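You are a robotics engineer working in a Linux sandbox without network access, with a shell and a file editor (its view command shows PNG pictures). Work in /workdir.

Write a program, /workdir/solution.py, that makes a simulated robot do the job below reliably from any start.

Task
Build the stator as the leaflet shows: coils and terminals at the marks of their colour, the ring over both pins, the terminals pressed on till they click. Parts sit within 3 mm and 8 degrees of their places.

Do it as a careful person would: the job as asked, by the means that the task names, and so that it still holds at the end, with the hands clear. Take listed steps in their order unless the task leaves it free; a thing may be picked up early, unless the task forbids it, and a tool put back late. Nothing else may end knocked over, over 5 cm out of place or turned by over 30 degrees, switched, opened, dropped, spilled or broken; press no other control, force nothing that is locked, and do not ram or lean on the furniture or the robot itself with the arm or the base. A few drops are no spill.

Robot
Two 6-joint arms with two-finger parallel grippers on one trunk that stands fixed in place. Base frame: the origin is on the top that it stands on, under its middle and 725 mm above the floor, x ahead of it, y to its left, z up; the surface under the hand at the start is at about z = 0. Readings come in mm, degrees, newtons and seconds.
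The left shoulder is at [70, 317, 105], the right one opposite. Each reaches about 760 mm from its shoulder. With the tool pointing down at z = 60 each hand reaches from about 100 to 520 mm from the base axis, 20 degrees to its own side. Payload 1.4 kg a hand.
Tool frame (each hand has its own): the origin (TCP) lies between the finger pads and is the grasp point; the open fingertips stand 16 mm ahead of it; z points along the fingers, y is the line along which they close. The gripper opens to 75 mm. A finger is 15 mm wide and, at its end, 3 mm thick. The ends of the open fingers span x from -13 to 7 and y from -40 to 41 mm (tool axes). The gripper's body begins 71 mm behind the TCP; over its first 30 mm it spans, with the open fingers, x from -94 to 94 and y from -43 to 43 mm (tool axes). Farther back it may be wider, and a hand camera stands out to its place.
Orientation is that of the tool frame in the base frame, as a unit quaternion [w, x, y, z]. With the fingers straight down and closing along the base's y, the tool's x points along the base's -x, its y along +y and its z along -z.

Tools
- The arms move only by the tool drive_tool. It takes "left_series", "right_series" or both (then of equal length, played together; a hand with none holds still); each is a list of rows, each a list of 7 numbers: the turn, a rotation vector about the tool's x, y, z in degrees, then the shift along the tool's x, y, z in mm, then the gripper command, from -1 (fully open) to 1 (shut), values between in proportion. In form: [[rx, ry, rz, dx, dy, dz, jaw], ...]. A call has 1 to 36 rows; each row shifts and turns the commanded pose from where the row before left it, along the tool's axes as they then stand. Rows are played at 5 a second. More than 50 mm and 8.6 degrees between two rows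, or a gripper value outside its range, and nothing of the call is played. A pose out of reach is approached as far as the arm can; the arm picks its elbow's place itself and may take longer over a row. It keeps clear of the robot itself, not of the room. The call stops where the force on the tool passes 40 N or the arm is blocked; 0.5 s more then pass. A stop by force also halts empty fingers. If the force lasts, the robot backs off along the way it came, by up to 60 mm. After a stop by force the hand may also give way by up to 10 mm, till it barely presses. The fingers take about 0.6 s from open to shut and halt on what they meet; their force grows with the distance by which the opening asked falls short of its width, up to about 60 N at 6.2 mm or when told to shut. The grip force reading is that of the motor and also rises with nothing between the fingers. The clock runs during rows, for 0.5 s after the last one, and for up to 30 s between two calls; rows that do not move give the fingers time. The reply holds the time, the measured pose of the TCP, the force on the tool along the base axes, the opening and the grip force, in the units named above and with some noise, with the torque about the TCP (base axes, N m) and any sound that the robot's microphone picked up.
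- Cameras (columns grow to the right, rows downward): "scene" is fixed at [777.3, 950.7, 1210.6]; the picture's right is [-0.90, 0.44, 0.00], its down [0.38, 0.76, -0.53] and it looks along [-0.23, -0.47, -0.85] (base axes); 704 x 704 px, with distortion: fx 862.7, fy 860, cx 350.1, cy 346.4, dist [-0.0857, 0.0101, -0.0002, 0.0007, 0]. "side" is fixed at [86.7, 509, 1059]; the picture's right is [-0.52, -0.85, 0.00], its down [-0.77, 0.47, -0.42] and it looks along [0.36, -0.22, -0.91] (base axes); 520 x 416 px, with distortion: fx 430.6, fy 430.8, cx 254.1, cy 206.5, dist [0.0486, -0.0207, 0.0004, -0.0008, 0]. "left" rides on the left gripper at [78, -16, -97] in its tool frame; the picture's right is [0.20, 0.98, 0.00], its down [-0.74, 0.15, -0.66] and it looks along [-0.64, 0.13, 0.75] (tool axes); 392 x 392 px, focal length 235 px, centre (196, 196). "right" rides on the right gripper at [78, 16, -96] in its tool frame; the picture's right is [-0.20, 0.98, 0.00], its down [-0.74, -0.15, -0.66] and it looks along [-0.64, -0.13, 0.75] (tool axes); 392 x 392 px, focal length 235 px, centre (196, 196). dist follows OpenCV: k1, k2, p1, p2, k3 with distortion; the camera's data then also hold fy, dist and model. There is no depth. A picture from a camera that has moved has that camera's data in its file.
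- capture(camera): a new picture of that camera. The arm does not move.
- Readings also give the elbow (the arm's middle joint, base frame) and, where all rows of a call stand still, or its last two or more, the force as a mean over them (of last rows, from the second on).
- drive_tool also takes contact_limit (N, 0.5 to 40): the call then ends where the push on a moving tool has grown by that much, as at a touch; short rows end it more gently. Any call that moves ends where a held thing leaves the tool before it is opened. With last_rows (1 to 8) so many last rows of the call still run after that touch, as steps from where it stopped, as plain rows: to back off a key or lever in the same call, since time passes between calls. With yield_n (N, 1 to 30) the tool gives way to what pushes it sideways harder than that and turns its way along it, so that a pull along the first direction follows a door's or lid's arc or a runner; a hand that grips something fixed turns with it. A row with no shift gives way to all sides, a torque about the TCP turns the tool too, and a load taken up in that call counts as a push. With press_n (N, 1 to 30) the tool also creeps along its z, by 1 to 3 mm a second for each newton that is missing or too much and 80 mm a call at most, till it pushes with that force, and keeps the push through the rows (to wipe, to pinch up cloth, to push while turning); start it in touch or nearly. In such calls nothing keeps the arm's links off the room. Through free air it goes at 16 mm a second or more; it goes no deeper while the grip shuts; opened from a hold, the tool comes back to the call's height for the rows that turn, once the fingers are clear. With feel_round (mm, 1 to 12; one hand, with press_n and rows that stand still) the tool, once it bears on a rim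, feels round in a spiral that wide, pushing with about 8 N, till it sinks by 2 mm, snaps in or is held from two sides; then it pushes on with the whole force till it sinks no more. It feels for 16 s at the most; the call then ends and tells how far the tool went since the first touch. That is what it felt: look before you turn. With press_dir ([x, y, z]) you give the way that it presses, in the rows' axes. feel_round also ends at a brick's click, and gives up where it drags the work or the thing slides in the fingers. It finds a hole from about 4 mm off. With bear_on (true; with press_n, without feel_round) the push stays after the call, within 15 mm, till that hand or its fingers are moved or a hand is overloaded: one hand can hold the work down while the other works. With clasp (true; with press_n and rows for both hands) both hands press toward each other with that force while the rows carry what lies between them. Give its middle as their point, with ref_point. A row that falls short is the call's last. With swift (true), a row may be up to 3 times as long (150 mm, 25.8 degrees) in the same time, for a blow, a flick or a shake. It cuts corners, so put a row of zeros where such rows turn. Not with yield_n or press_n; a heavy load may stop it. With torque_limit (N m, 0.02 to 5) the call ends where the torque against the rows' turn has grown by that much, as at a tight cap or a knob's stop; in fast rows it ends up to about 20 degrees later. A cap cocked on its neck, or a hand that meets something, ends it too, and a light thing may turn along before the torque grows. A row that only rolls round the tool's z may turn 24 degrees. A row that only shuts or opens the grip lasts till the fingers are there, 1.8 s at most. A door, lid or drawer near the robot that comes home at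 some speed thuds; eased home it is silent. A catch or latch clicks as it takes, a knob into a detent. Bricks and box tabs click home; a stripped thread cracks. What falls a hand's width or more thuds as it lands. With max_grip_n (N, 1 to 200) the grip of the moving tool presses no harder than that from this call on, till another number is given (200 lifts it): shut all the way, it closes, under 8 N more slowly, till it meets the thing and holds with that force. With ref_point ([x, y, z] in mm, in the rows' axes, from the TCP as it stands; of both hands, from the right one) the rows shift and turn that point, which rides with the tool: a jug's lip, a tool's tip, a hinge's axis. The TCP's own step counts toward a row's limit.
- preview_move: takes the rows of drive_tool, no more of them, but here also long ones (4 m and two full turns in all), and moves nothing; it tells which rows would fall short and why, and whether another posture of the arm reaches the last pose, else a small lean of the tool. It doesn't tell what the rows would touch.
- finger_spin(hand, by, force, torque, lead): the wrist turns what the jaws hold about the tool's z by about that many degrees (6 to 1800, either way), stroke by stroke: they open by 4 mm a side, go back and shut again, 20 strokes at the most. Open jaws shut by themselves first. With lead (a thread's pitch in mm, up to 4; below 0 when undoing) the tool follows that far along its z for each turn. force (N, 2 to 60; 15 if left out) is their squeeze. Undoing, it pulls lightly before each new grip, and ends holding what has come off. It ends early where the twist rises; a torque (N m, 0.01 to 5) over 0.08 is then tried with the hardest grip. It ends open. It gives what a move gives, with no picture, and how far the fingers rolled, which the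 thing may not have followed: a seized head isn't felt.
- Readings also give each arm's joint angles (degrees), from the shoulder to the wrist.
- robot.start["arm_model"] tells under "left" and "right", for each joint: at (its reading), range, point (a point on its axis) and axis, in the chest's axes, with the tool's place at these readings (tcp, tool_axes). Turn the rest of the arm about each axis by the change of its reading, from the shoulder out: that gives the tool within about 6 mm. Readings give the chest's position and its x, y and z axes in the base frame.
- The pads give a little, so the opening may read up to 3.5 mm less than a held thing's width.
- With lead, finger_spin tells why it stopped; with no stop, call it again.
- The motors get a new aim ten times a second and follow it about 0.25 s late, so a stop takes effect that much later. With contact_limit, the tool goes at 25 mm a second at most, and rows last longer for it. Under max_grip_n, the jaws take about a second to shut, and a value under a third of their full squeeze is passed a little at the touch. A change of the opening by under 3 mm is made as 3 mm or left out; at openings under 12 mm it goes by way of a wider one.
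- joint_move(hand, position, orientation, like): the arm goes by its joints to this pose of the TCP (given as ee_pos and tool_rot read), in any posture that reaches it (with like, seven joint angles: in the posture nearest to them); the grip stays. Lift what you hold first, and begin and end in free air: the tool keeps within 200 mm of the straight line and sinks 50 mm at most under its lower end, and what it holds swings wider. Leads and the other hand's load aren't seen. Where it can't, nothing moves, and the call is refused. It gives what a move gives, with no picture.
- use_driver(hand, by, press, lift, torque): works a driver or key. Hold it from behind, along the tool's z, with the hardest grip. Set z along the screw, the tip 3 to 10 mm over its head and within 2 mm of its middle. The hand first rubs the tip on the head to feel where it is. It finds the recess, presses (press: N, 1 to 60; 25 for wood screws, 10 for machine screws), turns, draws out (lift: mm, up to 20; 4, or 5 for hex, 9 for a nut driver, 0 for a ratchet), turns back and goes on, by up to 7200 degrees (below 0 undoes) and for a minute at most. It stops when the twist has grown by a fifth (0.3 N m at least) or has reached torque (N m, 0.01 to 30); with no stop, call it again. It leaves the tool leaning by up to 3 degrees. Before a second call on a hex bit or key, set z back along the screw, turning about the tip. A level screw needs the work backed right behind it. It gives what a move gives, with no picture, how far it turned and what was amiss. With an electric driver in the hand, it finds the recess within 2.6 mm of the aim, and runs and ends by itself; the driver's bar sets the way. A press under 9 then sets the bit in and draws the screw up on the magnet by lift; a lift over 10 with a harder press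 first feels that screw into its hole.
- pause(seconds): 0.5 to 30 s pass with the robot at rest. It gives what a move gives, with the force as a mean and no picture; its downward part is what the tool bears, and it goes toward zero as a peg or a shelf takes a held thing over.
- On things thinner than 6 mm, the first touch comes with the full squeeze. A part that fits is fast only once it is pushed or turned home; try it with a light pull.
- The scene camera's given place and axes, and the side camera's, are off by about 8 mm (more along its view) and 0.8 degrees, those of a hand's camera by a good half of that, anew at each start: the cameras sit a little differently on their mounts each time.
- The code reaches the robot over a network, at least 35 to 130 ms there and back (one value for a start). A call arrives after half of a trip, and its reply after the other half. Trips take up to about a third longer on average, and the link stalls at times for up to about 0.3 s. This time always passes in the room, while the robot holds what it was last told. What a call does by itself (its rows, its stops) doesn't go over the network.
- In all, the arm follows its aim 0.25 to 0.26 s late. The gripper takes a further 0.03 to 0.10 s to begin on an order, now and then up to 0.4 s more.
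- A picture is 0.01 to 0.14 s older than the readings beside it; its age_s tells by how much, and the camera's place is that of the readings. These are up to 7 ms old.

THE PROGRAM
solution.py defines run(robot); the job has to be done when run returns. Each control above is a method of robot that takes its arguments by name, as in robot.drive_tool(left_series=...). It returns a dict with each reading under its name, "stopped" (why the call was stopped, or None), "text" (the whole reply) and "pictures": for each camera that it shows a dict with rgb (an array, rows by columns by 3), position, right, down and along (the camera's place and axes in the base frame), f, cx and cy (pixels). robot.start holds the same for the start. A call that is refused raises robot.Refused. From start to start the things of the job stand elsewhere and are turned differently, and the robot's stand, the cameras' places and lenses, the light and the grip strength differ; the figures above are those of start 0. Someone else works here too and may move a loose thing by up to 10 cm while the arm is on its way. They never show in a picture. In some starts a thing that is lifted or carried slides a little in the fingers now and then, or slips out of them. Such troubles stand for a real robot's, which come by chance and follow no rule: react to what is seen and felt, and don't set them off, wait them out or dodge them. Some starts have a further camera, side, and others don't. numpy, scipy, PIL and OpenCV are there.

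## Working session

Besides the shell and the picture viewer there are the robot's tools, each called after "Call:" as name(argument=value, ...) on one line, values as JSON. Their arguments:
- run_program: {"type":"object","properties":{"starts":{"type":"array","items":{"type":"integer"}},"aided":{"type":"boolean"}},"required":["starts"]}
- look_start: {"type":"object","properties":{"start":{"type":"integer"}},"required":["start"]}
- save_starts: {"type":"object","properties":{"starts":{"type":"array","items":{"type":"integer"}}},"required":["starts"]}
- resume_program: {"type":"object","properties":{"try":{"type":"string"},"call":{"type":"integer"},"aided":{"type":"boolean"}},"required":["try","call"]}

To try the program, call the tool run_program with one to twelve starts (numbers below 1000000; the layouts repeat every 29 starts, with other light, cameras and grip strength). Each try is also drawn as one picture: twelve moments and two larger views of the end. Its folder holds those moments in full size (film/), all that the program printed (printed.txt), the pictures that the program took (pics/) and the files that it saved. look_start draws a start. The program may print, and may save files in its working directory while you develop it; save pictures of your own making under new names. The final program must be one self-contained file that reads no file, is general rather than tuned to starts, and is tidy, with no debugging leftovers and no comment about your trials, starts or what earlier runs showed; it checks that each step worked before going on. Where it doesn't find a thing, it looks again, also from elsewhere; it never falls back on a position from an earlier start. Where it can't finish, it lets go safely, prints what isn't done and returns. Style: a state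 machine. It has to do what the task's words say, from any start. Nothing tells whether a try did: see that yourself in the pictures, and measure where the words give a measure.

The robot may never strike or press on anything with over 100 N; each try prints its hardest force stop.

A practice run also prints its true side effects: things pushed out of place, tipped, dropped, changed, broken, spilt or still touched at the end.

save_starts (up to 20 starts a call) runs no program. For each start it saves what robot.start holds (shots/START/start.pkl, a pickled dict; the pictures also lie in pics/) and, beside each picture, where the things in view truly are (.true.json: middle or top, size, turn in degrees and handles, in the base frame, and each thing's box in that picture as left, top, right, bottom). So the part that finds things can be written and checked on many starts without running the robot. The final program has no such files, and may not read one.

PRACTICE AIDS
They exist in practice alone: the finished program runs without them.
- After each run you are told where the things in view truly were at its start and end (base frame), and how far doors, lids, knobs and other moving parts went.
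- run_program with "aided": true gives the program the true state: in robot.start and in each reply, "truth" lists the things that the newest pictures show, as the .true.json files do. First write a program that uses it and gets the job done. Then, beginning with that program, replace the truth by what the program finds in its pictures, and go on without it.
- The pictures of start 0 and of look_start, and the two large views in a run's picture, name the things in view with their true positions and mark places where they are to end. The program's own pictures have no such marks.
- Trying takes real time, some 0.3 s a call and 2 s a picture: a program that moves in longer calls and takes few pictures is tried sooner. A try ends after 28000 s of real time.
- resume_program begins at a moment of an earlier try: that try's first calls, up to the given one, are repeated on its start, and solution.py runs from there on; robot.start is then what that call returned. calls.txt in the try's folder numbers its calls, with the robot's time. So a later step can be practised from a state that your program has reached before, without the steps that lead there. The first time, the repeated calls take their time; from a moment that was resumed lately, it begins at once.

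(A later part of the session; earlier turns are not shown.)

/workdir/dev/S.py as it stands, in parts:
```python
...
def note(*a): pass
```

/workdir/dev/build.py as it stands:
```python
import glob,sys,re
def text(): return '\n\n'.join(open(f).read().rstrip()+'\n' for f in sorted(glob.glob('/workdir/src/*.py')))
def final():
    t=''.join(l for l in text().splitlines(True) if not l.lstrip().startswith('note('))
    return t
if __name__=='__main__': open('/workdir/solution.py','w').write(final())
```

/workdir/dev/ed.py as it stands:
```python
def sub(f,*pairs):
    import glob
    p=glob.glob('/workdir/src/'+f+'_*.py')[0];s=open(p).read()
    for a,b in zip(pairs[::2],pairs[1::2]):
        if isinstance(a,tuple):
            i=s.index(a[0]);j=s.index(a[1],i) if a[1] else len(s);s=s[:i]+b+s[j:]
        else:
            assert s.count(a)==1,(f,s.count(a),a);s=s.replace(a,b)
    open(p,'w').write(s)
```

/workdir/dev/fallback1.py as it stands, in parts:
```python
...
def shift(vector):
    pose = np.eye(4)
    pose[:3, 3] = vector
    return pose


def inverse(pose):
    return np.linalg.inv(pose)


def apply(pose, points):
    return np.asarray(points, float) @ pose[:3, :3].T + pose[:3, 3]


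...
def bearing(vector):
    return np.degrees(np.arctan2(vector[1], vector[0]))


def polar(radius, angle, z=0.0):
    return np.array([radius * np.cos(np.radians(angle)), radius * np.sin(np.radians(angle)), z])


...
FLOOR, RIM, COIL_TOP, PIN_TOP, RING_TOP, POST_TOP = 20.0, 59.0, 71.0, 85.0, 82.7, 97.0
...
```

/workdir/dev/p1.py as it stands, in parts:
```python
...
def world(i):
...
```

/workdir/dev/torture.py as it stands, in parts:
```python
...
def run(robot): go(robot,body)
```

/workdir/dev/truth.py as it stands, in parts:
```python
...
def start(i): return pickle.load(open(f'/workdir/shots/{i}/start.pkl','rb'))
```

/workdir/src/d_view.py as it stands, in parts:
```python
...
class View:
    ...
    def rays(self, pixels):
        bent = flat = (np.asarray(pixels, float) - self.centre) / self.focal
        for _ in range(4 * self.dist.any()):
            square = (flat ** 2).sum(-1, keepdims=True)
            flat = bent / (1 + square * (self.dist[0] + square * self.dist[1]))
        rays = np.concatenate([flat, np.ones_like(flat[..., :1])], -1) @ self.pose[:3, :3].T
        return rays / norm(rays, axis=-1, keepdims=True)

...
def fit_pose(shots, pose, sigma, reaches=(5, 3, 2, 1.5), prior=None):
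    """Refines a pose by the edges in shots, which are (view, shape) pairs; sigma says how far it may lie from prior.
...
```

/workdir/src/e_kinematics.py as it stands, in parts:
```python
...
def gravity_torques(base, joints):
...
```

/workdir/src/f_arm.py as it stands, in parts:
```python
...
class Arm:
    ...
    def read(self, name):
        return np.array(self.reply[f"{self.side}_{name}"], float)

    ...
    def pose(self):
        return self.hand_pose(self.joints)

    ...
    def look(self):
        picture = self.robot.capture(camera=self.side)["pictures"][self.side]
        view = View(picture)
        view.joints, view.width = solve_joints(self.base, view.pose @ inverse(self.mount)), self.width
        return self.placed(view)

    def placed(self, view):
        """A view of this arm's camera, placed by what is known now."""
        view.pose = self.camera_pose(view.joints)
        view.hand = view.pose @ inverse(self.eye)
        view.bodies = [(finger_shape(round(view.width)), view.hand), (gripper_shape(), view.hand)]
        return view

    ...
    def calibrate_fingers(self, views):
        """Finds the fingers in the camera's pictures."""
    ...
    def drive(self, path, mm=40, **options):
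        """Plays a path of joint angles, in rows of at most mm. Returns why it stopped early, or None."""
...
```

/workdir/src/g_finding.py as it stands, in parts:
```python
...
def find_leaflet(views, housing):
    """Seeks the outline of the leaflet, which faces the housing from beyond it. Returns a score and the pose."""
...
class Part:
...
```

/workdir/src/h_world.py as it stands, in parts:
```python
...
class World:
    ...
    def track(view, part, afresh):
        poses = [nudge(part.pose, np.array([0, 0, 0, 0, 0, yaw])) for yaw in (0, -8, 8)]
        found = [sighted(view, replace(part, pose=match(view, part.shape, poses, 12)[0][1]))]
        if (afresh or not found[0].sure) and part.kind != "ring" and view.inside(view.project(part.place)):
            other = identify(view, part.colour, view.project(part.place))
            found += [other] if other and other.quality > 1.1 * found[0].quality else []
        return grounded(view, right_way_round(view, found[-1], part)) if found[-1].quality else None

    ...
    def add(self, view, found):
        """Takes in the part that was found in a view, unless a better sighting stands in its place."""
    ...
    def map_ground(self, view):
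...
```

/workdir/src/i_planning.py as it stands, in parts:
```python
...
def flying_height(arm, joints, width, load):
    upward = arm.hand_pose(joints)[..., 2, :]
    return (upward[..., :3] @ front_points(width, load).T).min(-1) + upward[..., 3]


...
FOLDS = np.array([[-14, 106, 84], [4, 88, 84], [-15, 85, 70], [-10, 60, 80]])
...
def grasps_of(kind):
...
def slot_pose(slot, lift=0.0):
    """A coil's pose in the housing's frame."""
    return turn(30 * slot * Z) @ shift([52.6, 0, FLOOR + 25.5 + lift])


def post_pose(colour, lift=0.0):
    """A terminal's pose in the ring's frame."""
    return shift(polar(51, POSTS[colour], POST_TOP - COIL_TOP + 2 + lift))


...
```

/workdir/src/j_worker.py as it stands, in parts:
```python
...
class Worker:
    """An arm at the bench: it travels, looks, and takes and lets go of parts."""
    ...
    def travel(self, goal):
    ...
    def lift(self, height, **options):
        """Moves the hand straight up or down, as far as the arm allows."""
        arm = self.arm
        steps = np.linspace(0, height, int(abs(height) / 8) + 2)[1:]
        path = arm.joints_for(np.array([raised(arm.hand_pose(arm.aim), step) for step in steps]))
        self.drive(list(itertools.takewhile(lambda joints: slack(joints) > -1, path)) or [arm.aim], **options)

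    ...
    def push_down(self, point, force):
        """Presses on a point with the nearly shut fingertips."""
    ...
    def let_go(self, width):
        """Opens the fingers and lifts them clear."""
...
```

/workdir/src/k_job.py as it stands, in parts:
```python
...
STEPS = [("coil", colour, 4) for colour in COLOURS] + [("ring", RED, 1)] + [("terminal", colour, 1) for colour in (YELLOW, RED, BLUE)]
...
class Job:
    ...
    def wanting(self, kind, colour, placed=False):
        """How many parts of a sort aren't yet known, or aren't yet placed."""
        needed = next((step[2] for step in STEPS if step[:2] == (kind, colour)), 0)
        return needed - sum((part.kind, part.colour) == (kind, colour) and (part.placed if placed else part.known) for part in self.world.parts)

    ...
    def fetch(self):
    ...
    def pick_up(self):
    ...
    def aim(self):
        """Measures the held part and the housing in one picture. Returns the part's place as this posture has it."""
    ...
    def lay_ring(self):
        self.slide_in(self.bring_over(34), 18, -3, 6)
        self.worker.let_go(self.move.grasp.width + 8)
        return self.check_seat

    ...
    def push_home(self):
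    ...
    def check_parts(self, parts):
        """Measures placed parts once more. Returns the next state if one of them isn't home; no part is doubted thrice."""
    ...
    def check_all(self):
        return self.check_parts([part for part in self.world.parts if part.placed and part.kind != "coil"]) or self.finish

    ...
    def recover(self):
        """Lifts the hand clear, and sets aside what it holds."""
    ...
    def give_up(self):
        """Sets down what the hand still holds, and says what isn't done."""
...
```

```bash
cd /workdir; cat src/i_planning.py; grep -n "job.run\|\.run(" dev/*.py | head
```

```text
# ---------------------------------------------------------------------------------------------- planning


def skin(corners, spacing):
    """Points along the edges of a block."""
    return Shape([(corners, DARK)], spacing).edges[:, 0]


def tube(start, end, radius):
    start, end = np.array(start, float), np.array(end, float)
    across = np.linalg.svd([end - start])[2][1:]
    rim = np.array([polar(radius, angle)[:2] for angle in range(0, 360, 45)]) @ across
    return (np.linspace(start, end, int(norm(end - start) / 22) + 2)[:, None] + rim).reshape(-1, 3)


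@lru_cache(None)
def tip_points(width):
    return np.vstack([skin(corners, 3) for corners, _ in finger_shape(width).blocks[::3]])


@lru_cache(None)
def hand_points(width):
    """The hand without its fingertips, with the camera on its stalk on either side."""
    fins = [skin(corners, 10) for index, (corners, _) in enumerate(finger_shape(width).blocks) if index % 3]
    heels = [skin(box(-92, 8, side * width / 2, side * (width / 2 + 25), -70, -51), 14) for side in (-1, 1)]
    return np.vstack([*fins, *heels, skin(box(-96, 14, -46, 46, -101, -64), 14), tube([-44, 0, -100], [-44, 0, -190], 34),
                      tube([-10, 0, -135], [70, 0, -105], 14), tube([78, -30, -100], [78, 30, -100], 20)])


LINK_POINTS = {2: tube([0, 0, 0], [245, 0, 60], 40), 3: tube([0, 0, 20], [0, 0, -95], 40)}

# The robot keeps balls about its hand (middle and radius in the left tool's frame) off the cores of both feet and of the arm's
# shoulder and upper arm (middle and half size in their own frames).
HAND_BALLS = np.array([[78, -16, -122, 57], [0, 37, -4, 49], [0, -40, 1, 45], [-3, 51, -61, 52], [-6, -43, -58, 60], [-53, 0, -66, 101]])
BODY_CORES = np.array([[[1, 0, -94], [4, 74, 31]]] * 2 + [[[4, -4, -2], [24, 0, 7]], [[-8, 5, 146], [17, 0, 134]]])


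def self_depth(arm, joints, load=None):
    """How deep the hand and the points of its load dip into the robot's own room; barred postures count as such too."""
    links, mirror = link_poses(arm.base, joints), [1, np.sign(arm.base[1]), 1]
    balls = np.c_[HAND_BALLS[:, :3] * mirror, HAND_BALLS[:, 3]]
    balls = balls if load is None else np.vstack([balls, np.c_[load, np.full(len(load), 40)]])
    depths = [20 - 4 * norm((joints - barred) * [1, 1, 1, 0.5, 0.5, 0.3], axis=-1) for barred in arm.barred]
    for frame, (middle, half) in zip((shift(arm.base * [1, -1, 1]), shift(arm.base), *links), BODY_CORES):
        poses = shift(-middle * mirror) @ inverse(frame) @ links[-1] @ TOOL
        local = balls[:, :3] @ np.swapaxes(poses[..., :3, :3], -1, -2) + poses[..., None, :3, 3]
        depths.append((balls[:, 3] - norm((abs(local) - half).clip(0), axis=-1)).max(-1))
    return np.max(depths, 0)


def arm_depth(arm, obstacles, joints, width, level):
    """How deep the arm without its fingertips dips into the obstacles."""
    links = link_poses(arm.base, joints)
    depths = [obstacles.depth(links[link], own, 3) + 10 for link, own in LINK_POINTS.items()]
    return np.max([*depths, obstacles.depth(arm.hand_pose(joints), hand_points(round(width)), level) + 3 * level], 0)


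def front_points(width, load):
    return np.vstack([tip_points(round(width))[::3], *([] if load is None else [load])])


def travel_depths(arm, obstacles, joints, width, load):
    """How deep the arm and the points of its load dip into each of the margins that are kept in travel, along the last axis."""
    hand, links, front, rest = arm.hand_pose(joints), link_poses(arm.base, joints), front_points(width, load), hand_points(round(width))
    depths = [obstacles.depth(hand, points, level) + 14 for points in (front, rest) for level in (1, 2, 3)]
    depths += [obstacles.depth(links[link], own, 3) + 14 for link, own in LINK_POINTS.items()]
    return np.stack([*depths, self_depth(arm, joints, load) + 18], -1)


def flying_height(arm, joints, width, load):
    upward = arm.hand_pose(joints)[..., 2, :]
    return (upward[..., :3] @ front_points(width, load).T).min(-1) + upward[..., 3]


# A height that clears even the parts that aren't known, and the shoulder, elbow and wrist angles of some high postures.
CRUISE = 68
FOLDS = np.array([[-14, 106, 84], [4, 88, 84], [-15, 85, 70], [-10, 60, 80]])


def plan_path(arm, obstacles, goal, width, load, leeway, swerves):
    """A path of joint angles to the goal that is as clear as its ends but for the leeway, or None.

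    It leads by way of raised postures; each of the swerves shifts one of these, for a further posture.
    """
    start = arm.aim
    ends = np.array([start, goal])
    end_depths, end_heights = travel_depths(arm, obstacles, ends, width, load).clip(0), flying_height(arm, ends, width, load)
    end_places = arm.hand_pose(ends)[:, None, :2, 3]

    @lru_cache(None)
    def clear(a, b):
        line = np.linspace(stops[a], stops[b], int(abs(stops[b] - stops[a]) @ [0.7, 0.7, 0.7, 0.5, 0.5, 0.2]) + 2)
        slopes = end_heights[:, None] + 0.5 * norm(arm.hand_pose(line)[:, :2, 3] - end_places, axis=-1) - 5
        return ((flying_height(arm, line, width, load) > slopes.min(0).clip(None, CRUISE)).all()
                and (travel_depths(arm, obstacles, line, width, load) < np.maximum(end_depths[0] * (a == 0), end_depths[1] * (b == 1)) + leeway).all())

    def lifted(joints):
        straight = [arm.joints_for(raised(arm.hand_pose(joints), height)) for height in (25, 55, 90)]
        return straight + [joints - [0, *lift, 0, 0] for lift in ([4, 2, 0], [10, 4, -4], [18, 8, -5])]

    stops = [start, goal, *lifted(start), *lifted(goal)]
    stops += [np.array([end[0], *fold, 0, roll]) for end in (start, goal) for fold in FOLDS for roll in (end[5], (start[5] + goal[5]) / 2)]
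    stops += [joints + swerve for joints, swerve in zip(itertools.cycle(stops[2:]), swerves)]
    stops = stops[:2] + [joints for joints in stops[2:] if slack(joints) > 1
                         and (travel_depths(arm, obstacles, joints, width, load) < end_depths.min(0) + leeway).all()]
    queue, done = [(0, 0, [0])], set()
    while queue:
        _, length, path = heapq.heappop(queue)
        last = path[-1]
        if last not in done and (last == 0 or clear(path[-2], last)):
            if last == 1:
                return [stops[index] for index in path[1:]]
            done.add(last)
            for index in set(range(len(stops))) - done:
                step, rest = (norm((stops[index] - stops[other]) * [1, 1, 1, 1, 1, 0.5]) for other in (last, 1))
                heapq.heappush(queue, (length + step + 3 + rest, length + step + 3, path + [index]))
    return None


@dataclass(eq=False)
class Grasp:
    """The hand's pose in a part's frame, the part's width there, and what speaks against it."""
    pose: np.ndarray
    width: float
    cost: float
    final: bool


def pinches(point, closing, towards, leans, depth, width, cost=0.0, final=()):
    """Grasps that shut along closing on a point, depth from the fingertips; they point at towards, leaned about closing."""
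    grasps = []
    for lean, flip in itertools.product(leans, (1, -1)):
        pose = shift(point)
        along = apply(turn(lean * np.array(closing)), towards)
        pose[:3, :3] = np.transpose([np.cross(flip * np.array(closing), along), flip * np.array(closing), along])
        grasps.append(Grasp(pose @ shift([-0.6, 0, depth - 16]), width, cost, lean in final))
    return grasps


@lru_cache(None)
def grasps_of(kind):
    if kind == "terminal":
        return (pinches([0, 0, 0.5], Y, -Z, (0, 12), 4.5, 15, final=(0, 12))
                + pinches([0, 0, 0.5], Y, -Z, (45, 50, 55, 65, 75, 90, 105, 115, 125, 135), 3.5, 15)
                + pinches([0, 0, 0], Z, -X, (0,), 4, 28, 2))
    if kind == "ring":
        return [grasp for angle in range(-240, 91, 15) if not 30 < angle % 360 < 150
                for grasp in pinches(polar(51, angle, 6.5), polar(1, angle), -Z, (0, -15, 15, -28, 28, -40, 40), 4, 22,
                                     abs(angle + 75) / 40, (0, -15, 15) if abs(angle + 75) < 50 else ())]
    around = range(-180, 180, 15)
    return (pinches([-5.2, 0, 21.5], X, -Z, range(-60, 61, 10), 5, 18.6, final=(-10, 0, 10))
            + pinches([3.1, 0, 20.5], Y, -Z, range(-40, 41, 10), 5, 28.8, 1.5)
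            + pinches([0, 0, 4], X, -Z, [lean for lean in around if 40 < abs(lean) < 140], 5, 35, 1)
            + pinches([9, 0, 4], Y, -Z, [lean for lean in around if 40 < abs(lean) < 140], 5, 32.6, 1)
            + pinches([-5.2, 0, -21.5], X, Z, range(-45, 46, 15), 4, 18.6, 1)
            + pinches([-13.5, 0, 0], Y, X, range(-45, 46, 15), 3, 21, 2)
            + pinches([3.1, 0, 0], Y, X, range(-45, 46, 15), 2, 29, 3)
            + pinches([3.1, 0, 0], Z, X, around[::2], 3, 51, 3))


# How high the hand hovers over a grasp, and by how much it is wider than the part there.
HOVER, SPARE = 32, 14


def grasp_costs(arm, obstacles, poses, grasps, spare=SPARE):
    """What it costs to have each grasp on a part in each pose, with the fingers spare mm wider; infinite where it can't be."""
    hands = poses[:, None] @ np.array([grasp.pose for grasp in grasps])
    leans = np.degrees(np.arccos(np.clip(-hands[..., 2, 2], -1, 1)))
    costs = (leans / 35) ** 2 + 20 * ramp(abs(hands[..., 2, 1]), 0.3, 0.7) + [grasp.cost for grasp in grasps]
    costs[(leans > 80) | (abs(hands[..., 2, 1]) > 0.7)] = np.inf
    some = np.isfinite(costs)
    joints, room, crowding = np.zeros((*costs.shape, 6)), np.zeros(costs.shape), np.zeros(costs.shape)
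    joints[some], hovering = arm.joints_for(hands[some]), arm.joints_for(raised(hands[some], HOVER))
    room[some] = np.minimum(slack(joints[some]), slack(hovering) + 1)
    crowding[some] = np.maximum(self_depth(arm, joints[some]), self_depth(arm, hovering))
    costs += np.where((room > 3) & (crowding < 8), ramp(room, 10, 3) + 10 * ramp(crowding, -25, 8) ** 3, np.inf)
    widths = np.array([round(grasp.width + spare) for grasp in grasps])
    for width in set(widths):
        some = np.isfinite(costs) & (widths == width)
        if some.any():
            tips = [obstacles.depth(hands[some], tip_points(width), level) for level in (0, 1, 2)]
            rest = [arm_depth(arm, obstacles, joints[some], width, level) for level in (1, 2)]
            costs[some] += np.where((tips[0] > 1) | (rest[0] > 0), np.inf, 2 * (tips[1] > 1) + 0.5 * (tips[2] > 1) + 3 * (rest[1] > 0))
    return costs


@dataclass
class Move:
    """Bring a part with a grasp to a pose: the goal of that index, or else a stop on the way. The open hand starts at a pose."""
    grasp: Grasp
    pose: np.ndarray
    goal: int
    cost: float
    hand: np.ndarray = None
    opening: float = 0.0


def handiness(world, arm, obstacles, part):
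    """For each cell of the bench, the room that a part has there, its distance from the arm, and how handy the place is."""
    reach = norm(world.cells[..., :2] - arm.base[:2], axis=-1)
    standing = cv2.resize(obstacles.maps[0], reach.shape[::-1], interpolation=cv2.INTER_AREA) > 1
    room = GROUND_CELL * cv2.distanceTransform(world.bare() & ~standing, cv2.DIST_L2, 5) - (80 if part.kind == "ring" else 26)
    return room, reach, np.minimum(room, 70) + np.minimum(world.inland(), 180) / 3 - abs(reach - 320) / 5


def free_spots(world, arm, obstacles, part, count=6):
    """Bare places within easy reach where a part can be set down, spread over the bench."""
    room, reach, merit = handiness(world, arm, obstacles, part)
    swing = np.degrees(np.arctan2(*(world.cells[..., k] - arm.base[k] for k in (1, 0))))
    merit -= norm(world.cells - world.housing[:3, 3], axis=-1) / 12
    merit[(room < 10) | (reach < 200) | (reach > 480) | (abs(swing) > 125)] = -np.inf
    spots = []
    while len(spots) < count and np.isfinite(merit.max()):
        spots.append(world.cells.reshape(-1, 3)[merit.argmax()])
        merit[norm(world.cells - spots[-1], axis=-1) < 70] = -np.inf
    return spots


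def plan_move(world, arm, part, goals, direct=True, detours=True, favourite=None):
    """The first move of the cheapest way, with three stops at most, to bring a part to one of the goal poses; or None."""
    obstacles, grasps = Obstacles(world, part), grasps_of(part.kind)
    alike = part.pose @ spin(2, np.arange(0, 360, 10.0) if part.kind == "terminal" else np.zeros(1))
    hands = alike[:, None] @ np.array([grasp.pose for grasp in grasps])
    on_top = raised(alike, max(0, -part.lowest))
    wide, narrow = (grasp_costs(arm, obstacles, on_top, grasps, spare) for spare in (SPARE, SPARE / 2))
    starts = np.minimum(wide, narrow + 6) + np.arccos(np.clip(hands[..., :3, 0] @ arm.pose[:3, 0], -1, 1)) / 20
    misgivings = [sum((failed is grasp) + (failed.width == grasp.width) for failed in part.failed_grasps) for grasp in grasps]
    start = starts.min(0) + 1.5 * np.subtract(misgivings, [grasp is favourite for grasp in grasps])
    ends = grasp_costs(arm, obstacles, goals, grasps, 5) + [0 if grasp.final else np.inf for grasp in grasps]
    goal, grasp = np.unravel_index((start + ends).argmin(), ends.shape)
    pose, cost = goals[goal], start[grasp] + ends[goal, grasp] if direct else np.inf
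    spots = free_spots(world, arm, obstacles, part) if detours and cost > 5 and np.isfinite(start.min()) else []
    if spots:
        ups = {"coil": [Z, *([] if part.pose[2, 2] > 0.9 else [part.pose[2, :3], *RESTS["coil"][1][:4]])], "terminal": [[0.16, 0, 1], X], "ring": [Z]}[part.kind]
        stops = np.array([[resting(part.shape, up, spot, range(0, 360, 20)) for spot in spots] for up in ups])
        leaving = grasp_costs(arm, obstacles, stops.reshape(-1, 4, 4), grasps) + 2
        taking = leaving.reshape(*stops.shape[:3], -1).copy()
        if part.kind == "terminal":
            taking[0] = taking[0].min(1, keepdims=True)
        taking = taking.reshape(leaving.shape)
        onward = (taking + ends.min(0)).min(1)
        for _ in range(2):
            onward = np.minimum(onward, (taking + (leaving + onward[:, None]).min(0)).min(1))
        totals = start + leaving + onward[:, None]
        if totals.min() < cost:
            stop, grasp = np.unravel_index(totals.argmin(), totals.shape)
            goal, pose, cost = None, stops.reshape(-1, 4, 4)[stop], totals.min()
    chosen = starts[:, grasp].argmin(), grasp
    opening = grasps[grasp].width + (SPARE if wide[chosen] < narrow[chosen] + 6 else SPARE / 2)
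    return Move(grasps[grasp], pose, goal, cost, hands[chosen], opening) if np.isfinite(cost) else None


def plan_rest(world, arm, part, grasp):
    """A move that sets the held part down on a bare place, or None."""
    obstacles = Obstacles(world, part)
    ups = [up for group in RESTS[part.kind] for up in group] + [part.pose[2, :3] * [1, 1, 0]] * (part.kind == "terminal")
    stops = [resting(part.shape, up, spot, range(0, 360, 20)) for spot in free_spots(world, arm, obstacles, part) for up in ups if norm(up) > 0.5]
    if stops:
        stops = np.vstack(stops)
        costs = grasp_costs(arm, obstacles, stops, [grasp], 6)[:, 0] + 2 * (1 - stops[:, 2, 2])
        if np.isfinite(costs.min()):
            return Move(grasp, stops[costs.argmin()], None, costs.min())
    return None


RAKES = np.array([turn(yaw * Z) @ turn(-lean * Y) @ turn(roll * Z) @ FLIP @ shift([-0.6, 0, -16])
                  for lean in (*range(-20, 30, 10), *range(30, 67, 4)) for roll in range(-90, 91, 30) for yaw in (-10, 0, 10)])


def plan_stroke(arm, obstacles, others, part, stroke):
    """The hand's pose behind a part from which the shut fingertips can make the stroke, or None."""
    away = -stroke / norm(stroke)
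    crest = part.place * [1, 1, 0] - 40 * (part.kind == "ring") * away
    steps = np.arange(4, 41, 3)
    hands = np.vstack([shift(crest + step * away) @ turn(bearing(part.place - arm.base) * Z) @ RAKES for step in steps])
    hands[:, 2, 3] += obstacles.depth(hands, tip_points(0), 1).clip(0) + 3.5
    tips, shifts = (hands @ [0.6, 0, 16, 1])[:, 2], np.array([shift(share * stroke) for share in (0, 0.5, 1)])
    joints = arm.joints_for(shifts[:, None] @ hands)
    keep = (slack(joints).min(0) > 1.5) & (self_depth(arm, joints).max(0) < -4) & (tips < apply(part.pose, part.shape.middles)[:, 2].min() + 11)
    if keep.any():
        keep[keep] = (arm_depth(arm, obstacles, joints[0, keep], 0, 1) < 0) & (arm_depth(arm, others, joints[1:, keep], 0, 1).max(0) < 0)
    costs = np.where(keep, tips + abs(np.repeat(steps, len(RAKES)) - 26) / 12 + 6 * (1 + hands[:, 2, 2]), np.inf)
    return hands[costs.argmin()] if keep.any() else None


def plan_drag(world, arm, part):
    """The hand's pose and the stroke that rake a part to a handier place, or None."""
    obstacles, others = Obstacles(world), Obstacles(world, part)
    _, reach, merit = handiness(world, arm, others, part)
    merit -= 2 * (abs(reach - 350) - 130).clip(0)
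    strokes = []
    for angle in bearing(part.place - arm.base) + np.arange(0, 360, 15):
        steps = np.array([polar(length, angle) for length in range(20, 121 if part.kind == "ring" else 71, 10)])
        depths = others.depth(np.array([shift(step) @ part.pose for step in steps]), part.shape.edges[::6, 0], 1)
        steps = steps[:np.argmax(np.r_[depths, 99] > 5)]
        if len(steps):
            gains = at_cells(merit, part.place + steps) - at_cells(merit, part.place)
            strokes += [(gains.max(), steps[gains.argmax()])] if gains.max() > 0 else []
    for _, stroke in sorted(strokes, key=lambda item: -item[0]):
        hand = plan_stroke(arm, obstacles, others, part, stroke)
        if hand is not None:
            return hand, stroke
    return None


def slot_pose(slot, lift=0.0):
    """A coil's pose in the housing's frame."""
    return turn(30 * slot * Z) @ shift([52.6, 0, FLOOR + 25.5 + lift])


def post_pose(colour, lift=0.0):
    """A terminal's pose in the ring's frame."""
    return shift(polar(51, POSTS[colour], POST_TOP - COIL_TOP + 2 + lift))


def idle_blocks(arm):
    links = link_poses(arm.base, arm.aim)
    points = {0: tube([0, 0, -105], [10, 0, 0], 48), 1: tube([0, 0, 0], [0, 0, 264], 42), **LINK_POINTS}
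    return [apply(links[link], own) for link, own in points.items()] + [apply(arm.hand_pose(arm.aim), hand_points(40))]
dev/fallback1.py:2195:    Job(robot).run()
dev/harness.py:29:    try: body(job,pr) if body else job.run(state)
dev/rp.py:39:    try: job.run(st)
dev/torture.py:23:    job.run(job.search)
```

```bash
cd /workdir; cp -r src src_bak_034; cat > /tmp/e1.py <<'EOF'
import sys;sys.path.insert(0,'/workdir/dev')
from ed import sub
sub('j','''        if stopped:
            note("STOPPED", stopped[:110], self.arm.read("ft_force"))
''','''        note("STOPPED", stopped[:110], self.arm.read("ft_force")) if stopped else None
''',
'''    def drive(self, path, **options):
''','''    def drive(self, path, **options):
        """Plays a path and minds the held part. Returns why it stopped early, or None."""
''',
'''    def travel(self, goal):
''','''    def travel(self, goal):
        """Goes to a posture by a clear way."""
''')
sub('k',('    def run(self, state=None):','    # ------------------------------------------------------------------ getting'),
'''    def run(self):
        while self.state:
            note("STATE", self.state.__name__)
            try:
                self.state = self.state()
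            except Exception as trouble:
                note("TRACE", __import__("traceback").format_exc()) if not isinstance(trouble, Trouble) else None
                print(f"Trouble in {self.state.__name__}: {trouble}")
                self.state = self.after_trouble()

    def after_trouble(self):
        """The state that follows a failed one."""
        if self.state in (self.give_up, self.park):
            return self.park if self.state == self.give_up else None
        self.effort += 1 if self.calibrated else 12
        if self.effort > PATIENCE + 4:
            return self.give_up
        return self.recover if self.calibrated else self.fold_arms

''',
'''        self.coils_checked = False
''','''        self.calibrated = self.coils_checked = False
        self.state = self.fold_arms
''',
'''PATIENCE = 60
''','''
# How much effort may pass without one more part in place: a fetch or a trouble counts 1, a search 4.
PATIENCE = 60
''',
'and a Trouble in any leads to recover."""','and a failed one leads to recover."""',
'''        self.worker = Worker(self.arm, world)
''','''        self.worker, self.views, self.arm.sightings = Worker(self.arm, world), [], []
''',
'''        self.views = []
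        return self.survey
''','''        self.views, self.calibrated = [], True
        return self.survey
''',
'''        share = arm.calibrate_fingers(views)
''','''        arm.calibrate_fingers(views)
''',
'pins, share, arm.errors','pins, arm.errors',
'''        score, leaflet = find_leaflet([arm.placed(view) for view in self.views] + fixed, world.housing)
        note("leaflet", score, leaflet[:3, 3], bearing(leaflet[:3, 0]))
        world.leaflet = leaflet
''','''        world.leaflet = find_leaflet([arm.placed(view) for view in self.views] + fixed, world.housing)
        note("leaflet", world.leaflet[:3, 3], bearing(world.leaflet[:3, 0]))
''',
('    def check_all(self):','    # ------------------------------------------------------------------ trouble'),
'''    def check_all(self):
        state = self.check_parts([part for part in self.world.parts if part.placed and part.kind != "coil"])
        if state is None:
            print("The stator is built.")
        return state or self.park

''',
('    def give_up(self):','def run(robot):'),
'''    def give_up(self):
        """Says what isn't done, and sets down what the hand still holds."""
        missing = [(self.wanting(kind, colour, placed=True), Part(kind, colour, None)) for kind, colour, _ in STEPS]
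        undone = [f"{count} x {part} not in place" for count, part in missing if count > 0]
        print("Not done:", "; ".join(undone) or "the last look doesn't show all parts to be home")
        worker, arm = self.worker, self.arm
        if worker and worker.held:
            worker.lift(-3 - flying_height(arm, arm.aim, arm.span, worker.load), contact_limit=5)
            worker.let_go(arm.width + 10)
        return self.park

    def park(self):
        """Folds the arm, clear of the work."""
        if self.worker:
            self.worker.travel(np.array([self.arm.aim[0], *FOLDS[0], 0, 0]))
        return None


''',
'''        points = {"coil": [[1, 0, 25.5]], "terminal": [[0, 0, 14]], "ring": [polar(54, -75, RING_TOP - COIL_TOP)]}[part.kind]
        worker.push_down(apply(part.pose, points[0]), 30''','''        point = {"coil": [1, 0, 25.5], "terminal": [0, 0, 14], "ring": polar(54, -75, RING_TOP - COIL_TOP)}[part.kind]
        worker.push_down(apply(part.pose, point), 30''',
'''    def push_home(self):
''','''    def push_home(self):
        """Presses on a part that stands in line with its place, but too high."""
''',
'''    def fetch(self):
''','''    def fetch(self):
        """Brings the hand over the chosen part, unless a near look shows it to be at its place already."""
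''',
'''    def pick_up(self):
''','''    def pick_up(self):
        """Takes the part, to fit it or to set it down elsewhere."""
''',
'''    def lay_ring(self):
''','''    def lay_ring(self):
        """Lowers the ring over both pins."""
''')
sub('f','''        fingers, share, _ = fit_pose(shots, shift(offsets[scores.argmax()]), [5, 5, 5, 0.4, 0.4, 0.4], (4, 3, 2, 1.5), np.eye(4))
        self.eye = inverse(fingers) @ self.mount
        return share
''','''        guess = shift(offsets[scores.argmax()])
        fingers = fit_pose(shots, guess, [5, 5, 5, 0.4, 0.4, 0.4], (4, 3, 2, 1.5), np.eye(4))[0]
        self.eye = inverse(fingers) @ self.mount
''')
sub('g','''from beyond it. Returns a score and the pose."""''','''from beyond it. Returns its pose."""''',
'''frame @ shift(offsets[scores.argmax(), 0])
    return best
''','''frame @ shift(offsets[scores.argmax(), 0])
    return best[1]
''','''"ring": ([Z], [])}

def resting''','''"ring": ([Z], [])}


def resting''')
sub('i','''def slot_pose(slot, lift=0.0):''','def slot_pose(slot):','FLOOR + 25.5 + lift]','FLOOR + 25.5]','def post_pose(colour, lift=0.0):','def post_pose(colour):','COIL_TOP + 2 + lift)','COIL_TOP + 2)')
EOF
python3 /tmp/e1.py; grep -n "slot_pose\|post_pose\|held=" src/*.py; sed -i 's/try: body(job,pr) if body else job.run(state)/job.state=state or job.state\n    try: body(job,pr) if body else job.run()/' dev/harness.py; sed -i 's/try: job.run(st)/job.state=st or job.state\n    try: job.run()/' dev/rp.py;  sed -i 's/job.run(job.search)/job.state=job.search;job.run()/' dev/torture.py; cat dev/torture.py; cat dev/S.py; python3 dev/build.py && python3 dev/lint.py
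```

```text
src/h_world.py:25:    def observe(self, view, focus=None, held=None):
src/i_planning.py:306:def slot_pose(slot):
src/i_planning.py:311:def post_pose(colour):
src/k_job.py:180:            return np.array([slot_pose(slot) for slot in range(12) if slot_colour(slot) == colour and slot not in taken])
src/k_job.py:182:        return ring[None] if kind == "ring" else ring @ post_pose(colour) @ spin(2, np.arange(0, 360, 15.0))
import sys;sys.path.insert(0,'/workdir/dev')
from harness import *
def body(job,pr):
    state=job.fold_arms
    while state!=job.choose: state=state()
    w,arm,world,robot=job.worker,job.arm,job.world,job.robot;rng=np.random.default_rng(int(world.housing[0,3]*100))
    coils=sorted(world.loose('coil'),key=lambda p:abs(norm(p.place-arm.base)-330)+rng.uniform(0,100))[:4]
    for part in coils+sorted(world.loose('terminal'),key=lambda p:abs(norm(p.place-arm.base)-330))[:1]:
        try:
            job.part=part;w.look_closely(part)
            move=w.hover(part,job.release_poses(part))
            if move is None: continue
            w.take(part,move)
            for k in range(300):
                guess=part.place+(world.housing[:3,3]-part.place)*rng.uniform(0,0.9);guess[2]=0
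                hand=shift(guess+rng.uniform(125,150)*Z)@turn(rng.normal(0,15,3)*[1,1,0])@turn((bearing(guess-arm.base)+rng.uniform(-80,80))*Z)@FLIP
                if slack(arm.joints_for(hand))>5: break
            w.travel_to(hand);w.held=None;arm.grip(70);part.pose=shift(guess);world.lose(part);pr('dropped',part,guess)
        except Trouble as e:
            pr('trouble',e)
            if w.held: w.held=None;arm.grip(70)
            with suppress(Trouble): w.lift(45)
    job.state=job.search;job.run()
def run(robot): go(robot,body)
import glob as _g
for _f in sorted(_g.glob('/workdir/src/*.py')): exec(compile(open(_f).read(),_f,'exec'))
np.set_printoptions(suppress=True,precision=2,linewidth=200)
def note(*a): pass
no docstring: ['gravity_torques', 'grasps_of', '__init__', '__init__', 'rays', '__init__', '__init__', 'track', 'map_ground', '__init__', '__init__', 'run']
```

```bash
cd /workdir; cat > /tmp/e2.py <<'EOF'
import sys;sys.path.insert(0,'/workdir/dev')
from ed import sub
sub('h','focus=None, held=None):','focus=None):',' if not part.placed and part is not held]:',' if not part.placed]:',
'''    def track(view, part, afresh):
''','''    def track(view, part, afresh):
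        """The part as a view shows it near its last pose, or None."""
''','''    def map_ground(self, view):
''','''    def map_ground(self, view):
        """Adds to each cell how green and how blue it looks; the nearer a view, the more it counts."""
''')
sub('e','''def gravity_torques(base, joints):
''','''def gravity_torques(base, joints):
    """What the arm's own weight loads each joint with, in N m."""
''')
sub('i','''def grasps_of(kind):
''','''def grasps_of(kind):
    """All ways to hold a part; it can be fitted with the final ones."""
''')
sub('d','''    def rays(self, pixels):
''','''    def rays(self, pixels):
        """The unit directions in which the pixels look."""
''')
sub('g','''class Part:
''','''class Part:
    """A coil, ring or terminal. Detail is the pixels per mm at which it was last seen, and evidence says how sure
    it is which end of a terminal is which."""
''')
sub('k','''    def run(self):
''','''    def run(self):
        """Goes from state to state until there is none."""
''')
EOF
python3 /tmp/e2.py
cat > dev/autowrap.py <<'EOF'
"""wraps long lines inside brackets; the AST must not change"""
import ast,glob,io,tokenize,sys
W=120
def breaks(src):
    toks=[t for t in tokenize.generate_tokens(io.StringIO(src).readline)]
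    out={};stack=[];prev=None
    for t in toks:
        if t.type in(tokenize.NL,tokenize.COMMENT): continue
        if stack and prev and prev.end[0]==t.start[0] and t.start[1]>prev.end[1]:
            pr=None
            if t.string=='for': pr=0
            elif t.string=='if': pr=0.6
            elif t.string in('and','or'): pr=0.5
            elif prev.string==',' and not stack[-1][1]: pr=1
            elif t.string=='else': pr=1.2
            elif t.string in('+','-','|','&') and t.type==tokenize.OP and prev.string!=',' and (prev.type!=tokenize.OP or prev.string in ')]') and prev.string not in('else','in','if','return'): pr=1.8
            elif t.string in('@','*','<','>') and prev.string!=',': pr=2.8
            if pr is not None: out.setdefault(t.start[0],[]).append((t.start[1],stack[-1][0],len(stack),pr))
        if t.string=='for' and stack: stack[-1][1]=True
        if t.string=='in' and stack: stack[-1][1]=False
        if t.type==tokenize.OP and t.string in '([{': stack.append([t.end[1],False])
        if t.type==tokenize.OP and t.string in ')]}': stack.pop()
        prev=t
    return out
for f in sorted(glob.glob('/workdir/src/*.py')):
    src=open(f).read();ref=ast.dump(ast.parse(src));skip=set()
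    while True:
        lines=src.split('\n');b=breaks(src)
        todo=[i for i,l in enumerate(lines) if len(l)>W and not l.lstrip().startswith('note(') and l not in skip]
        if not todo: break
        i=todo[0];l=lines[i];c=[]
        for col,ind,depth,pr in b.get(i+1,[]):
            first,second=l[:col].rstrip(),' '*ind+l[col:]
            if len(first)<=W and len(second)<=W and ind<72: c.append((2*depth+pr+(len(l[col:])<12)*1.5-col/200,first,second))
        if c and min(c)[0]<7:
            _,first,second=min(c);lines[i:i+1]=[first,second];src='\n'.join(lines);print(first+'\n'+second+'\n') if len(sys.argv)>1 else 0
        else: skip.add(l);print('MANUAL',f[13],l)
    assert ast.dump(ast.parse(src))==ref
    open(f,'w').write(src)
EOF
cp -r src /tmp/src_pre; python3 dev/autowrap.py
```

```text
MANUAL b         """Points along the edges that lie in no other block, with the edge's direction, its faces' normals and its material."""
MANUAL c     return Shape([block for slot in range(12) for block in turned_blocks(30 * slot, [(box(76, 78.5, -9, 9, RIM - 19, RIM - 2), slot_colour(slot))])])
MANUAL c     return Shape([(cylinder(2.4, RIM, PIN_TOP - 2, polar(71.5, angle), 8) + cylinder(1.4, RIM, PIN_TOP, polar(71.5, angle), 8), GREY)
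MANUAL d     """The material and the likeness of the pixels within radius mm of a shape, but for those that show another known body."""
MANUAL d     """How well a shape's faces and the picture's colours cover each other, from 0 to 1; its colour or copper beside it counts against."""
MANUAL e     """How many degrees the joints stay from their nearest limit; the elbow's lies short of the straight arm, where it is unsteady."""
MANUAL f # What makes the camera lie elsewhere than it is read: the joints' offsets, their sag per N m, the camera's seat, the stand's tilt.
MANUAL f     """One arm with its camera. It is driven by joint angles as the motors read them, and learns where these truly lead."""
MANUAL f         """Fits the errors and the level housing's pose to the sightings, which are (joints, housing as the camera saw it)."""
MANUAL g     """The part as the view's edges place it, with a quality of zero if they don't bear it out over that many mm at least."""
MANUAL g     """Like refined, for a part that lies by itself: it has to explain all colour about it, and so fainter edges will do."""
MANUAL g     sure = sound and share > 0.22 and overlap > 0.6 and outline > 1 and view.shows(apply(pose, 1.5 * part.shape.corners)).mean() > 0.7
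MANUAL g     """A part that seems about as high as the top is taken to rest on it, which tells its range better than its size does."""
MANUAL h             part.kind, part.pose, part.detail, part.quality, part.evidence = found.kind, found.pose, found.detail, found.quality, found.evidence
MANUAL i # The robot keeps balls about its hand (middle and radius in the left tool's frame) off the cores of both feet and of the arm's
MANUAL i     """How deep the arm and the points of its load dip into each of the margins that are kept in travel, along the last axis."""
MANUAL i     hand, links, front, rest = arm.hand_pose(joints), link_poses(arm.base, joints), front_points(width, load), hand_points(round(width))
MANUAL i     """Grasps that shut along closing on a point, depth from the fingertips; they point at towards, leaned about closing."""
MANUAL i     """What it costs to have each grasp on a part in each pose, with the fingers spare mm wider; infinite where it can't be."""
MANUAL i     """Bring a part with a grasp to a pose: the goal of that index, or else a stop on the way. The open hand starts at a pose."""
MANUAL i     """For each cell of the bench, the room that a part has there, its distance from the arm, and how handy the place is."""
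MANUAL i     """The first move of the cheapest way, with three stops at most, to bring a part to one of the goal poses; or None."""
MANUAL j         """The clear postures in which the camera sees a point from that far, and the side from which it does in each."""
MANUAL j         """Measures how the held part lies in the hand; if it has slid or swung about the fingertips, it is sought more widely."""
MANUAL j         """Where a touch has told that the held part is higher than thought, shifts it along the camera's line of sight."""
MANUAL j         """Presses straight down for as long as that many rows take, and eases off. Returns why it stopped early, or None."""
MANUAL k         """Looks at the housing in many postures, to learn where the readings lead, where the fingers are and where the pins are."""
MANUAL k         """For each cell of the bench, how likely a missing part is there: near where one was lost, or at a speck of colour."""
MANUAL k         """Lowers the held part to the height down, and leans on it if it stops over enough. Returns the height it gets to."""
MANUAL k         """Lowers the held part from the height clear to the height down; where it stops over enough, it feels for the way in."""
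MANUAL k         """Lowers the coil between its neighbours a little farther out, where the gap is wider, and then into its slot."""
MANUAL k         """The part as views of the housing show it at or over its place, or None. Only views from two sides tell its height well."""
MANUAL k         """Whether a part stands in line with a place, and not higher than that; or else so low that a push would seat it."""
MANUAL k         """Measures placed parts once more. Returns the next state if one of them isn't home; no part is doubted thrice."""
MANUAL k         if part in self.places and part not in self.world.parts and norm(apply(inverse(self.world.housing), part.place)[:2]) < 80:
```

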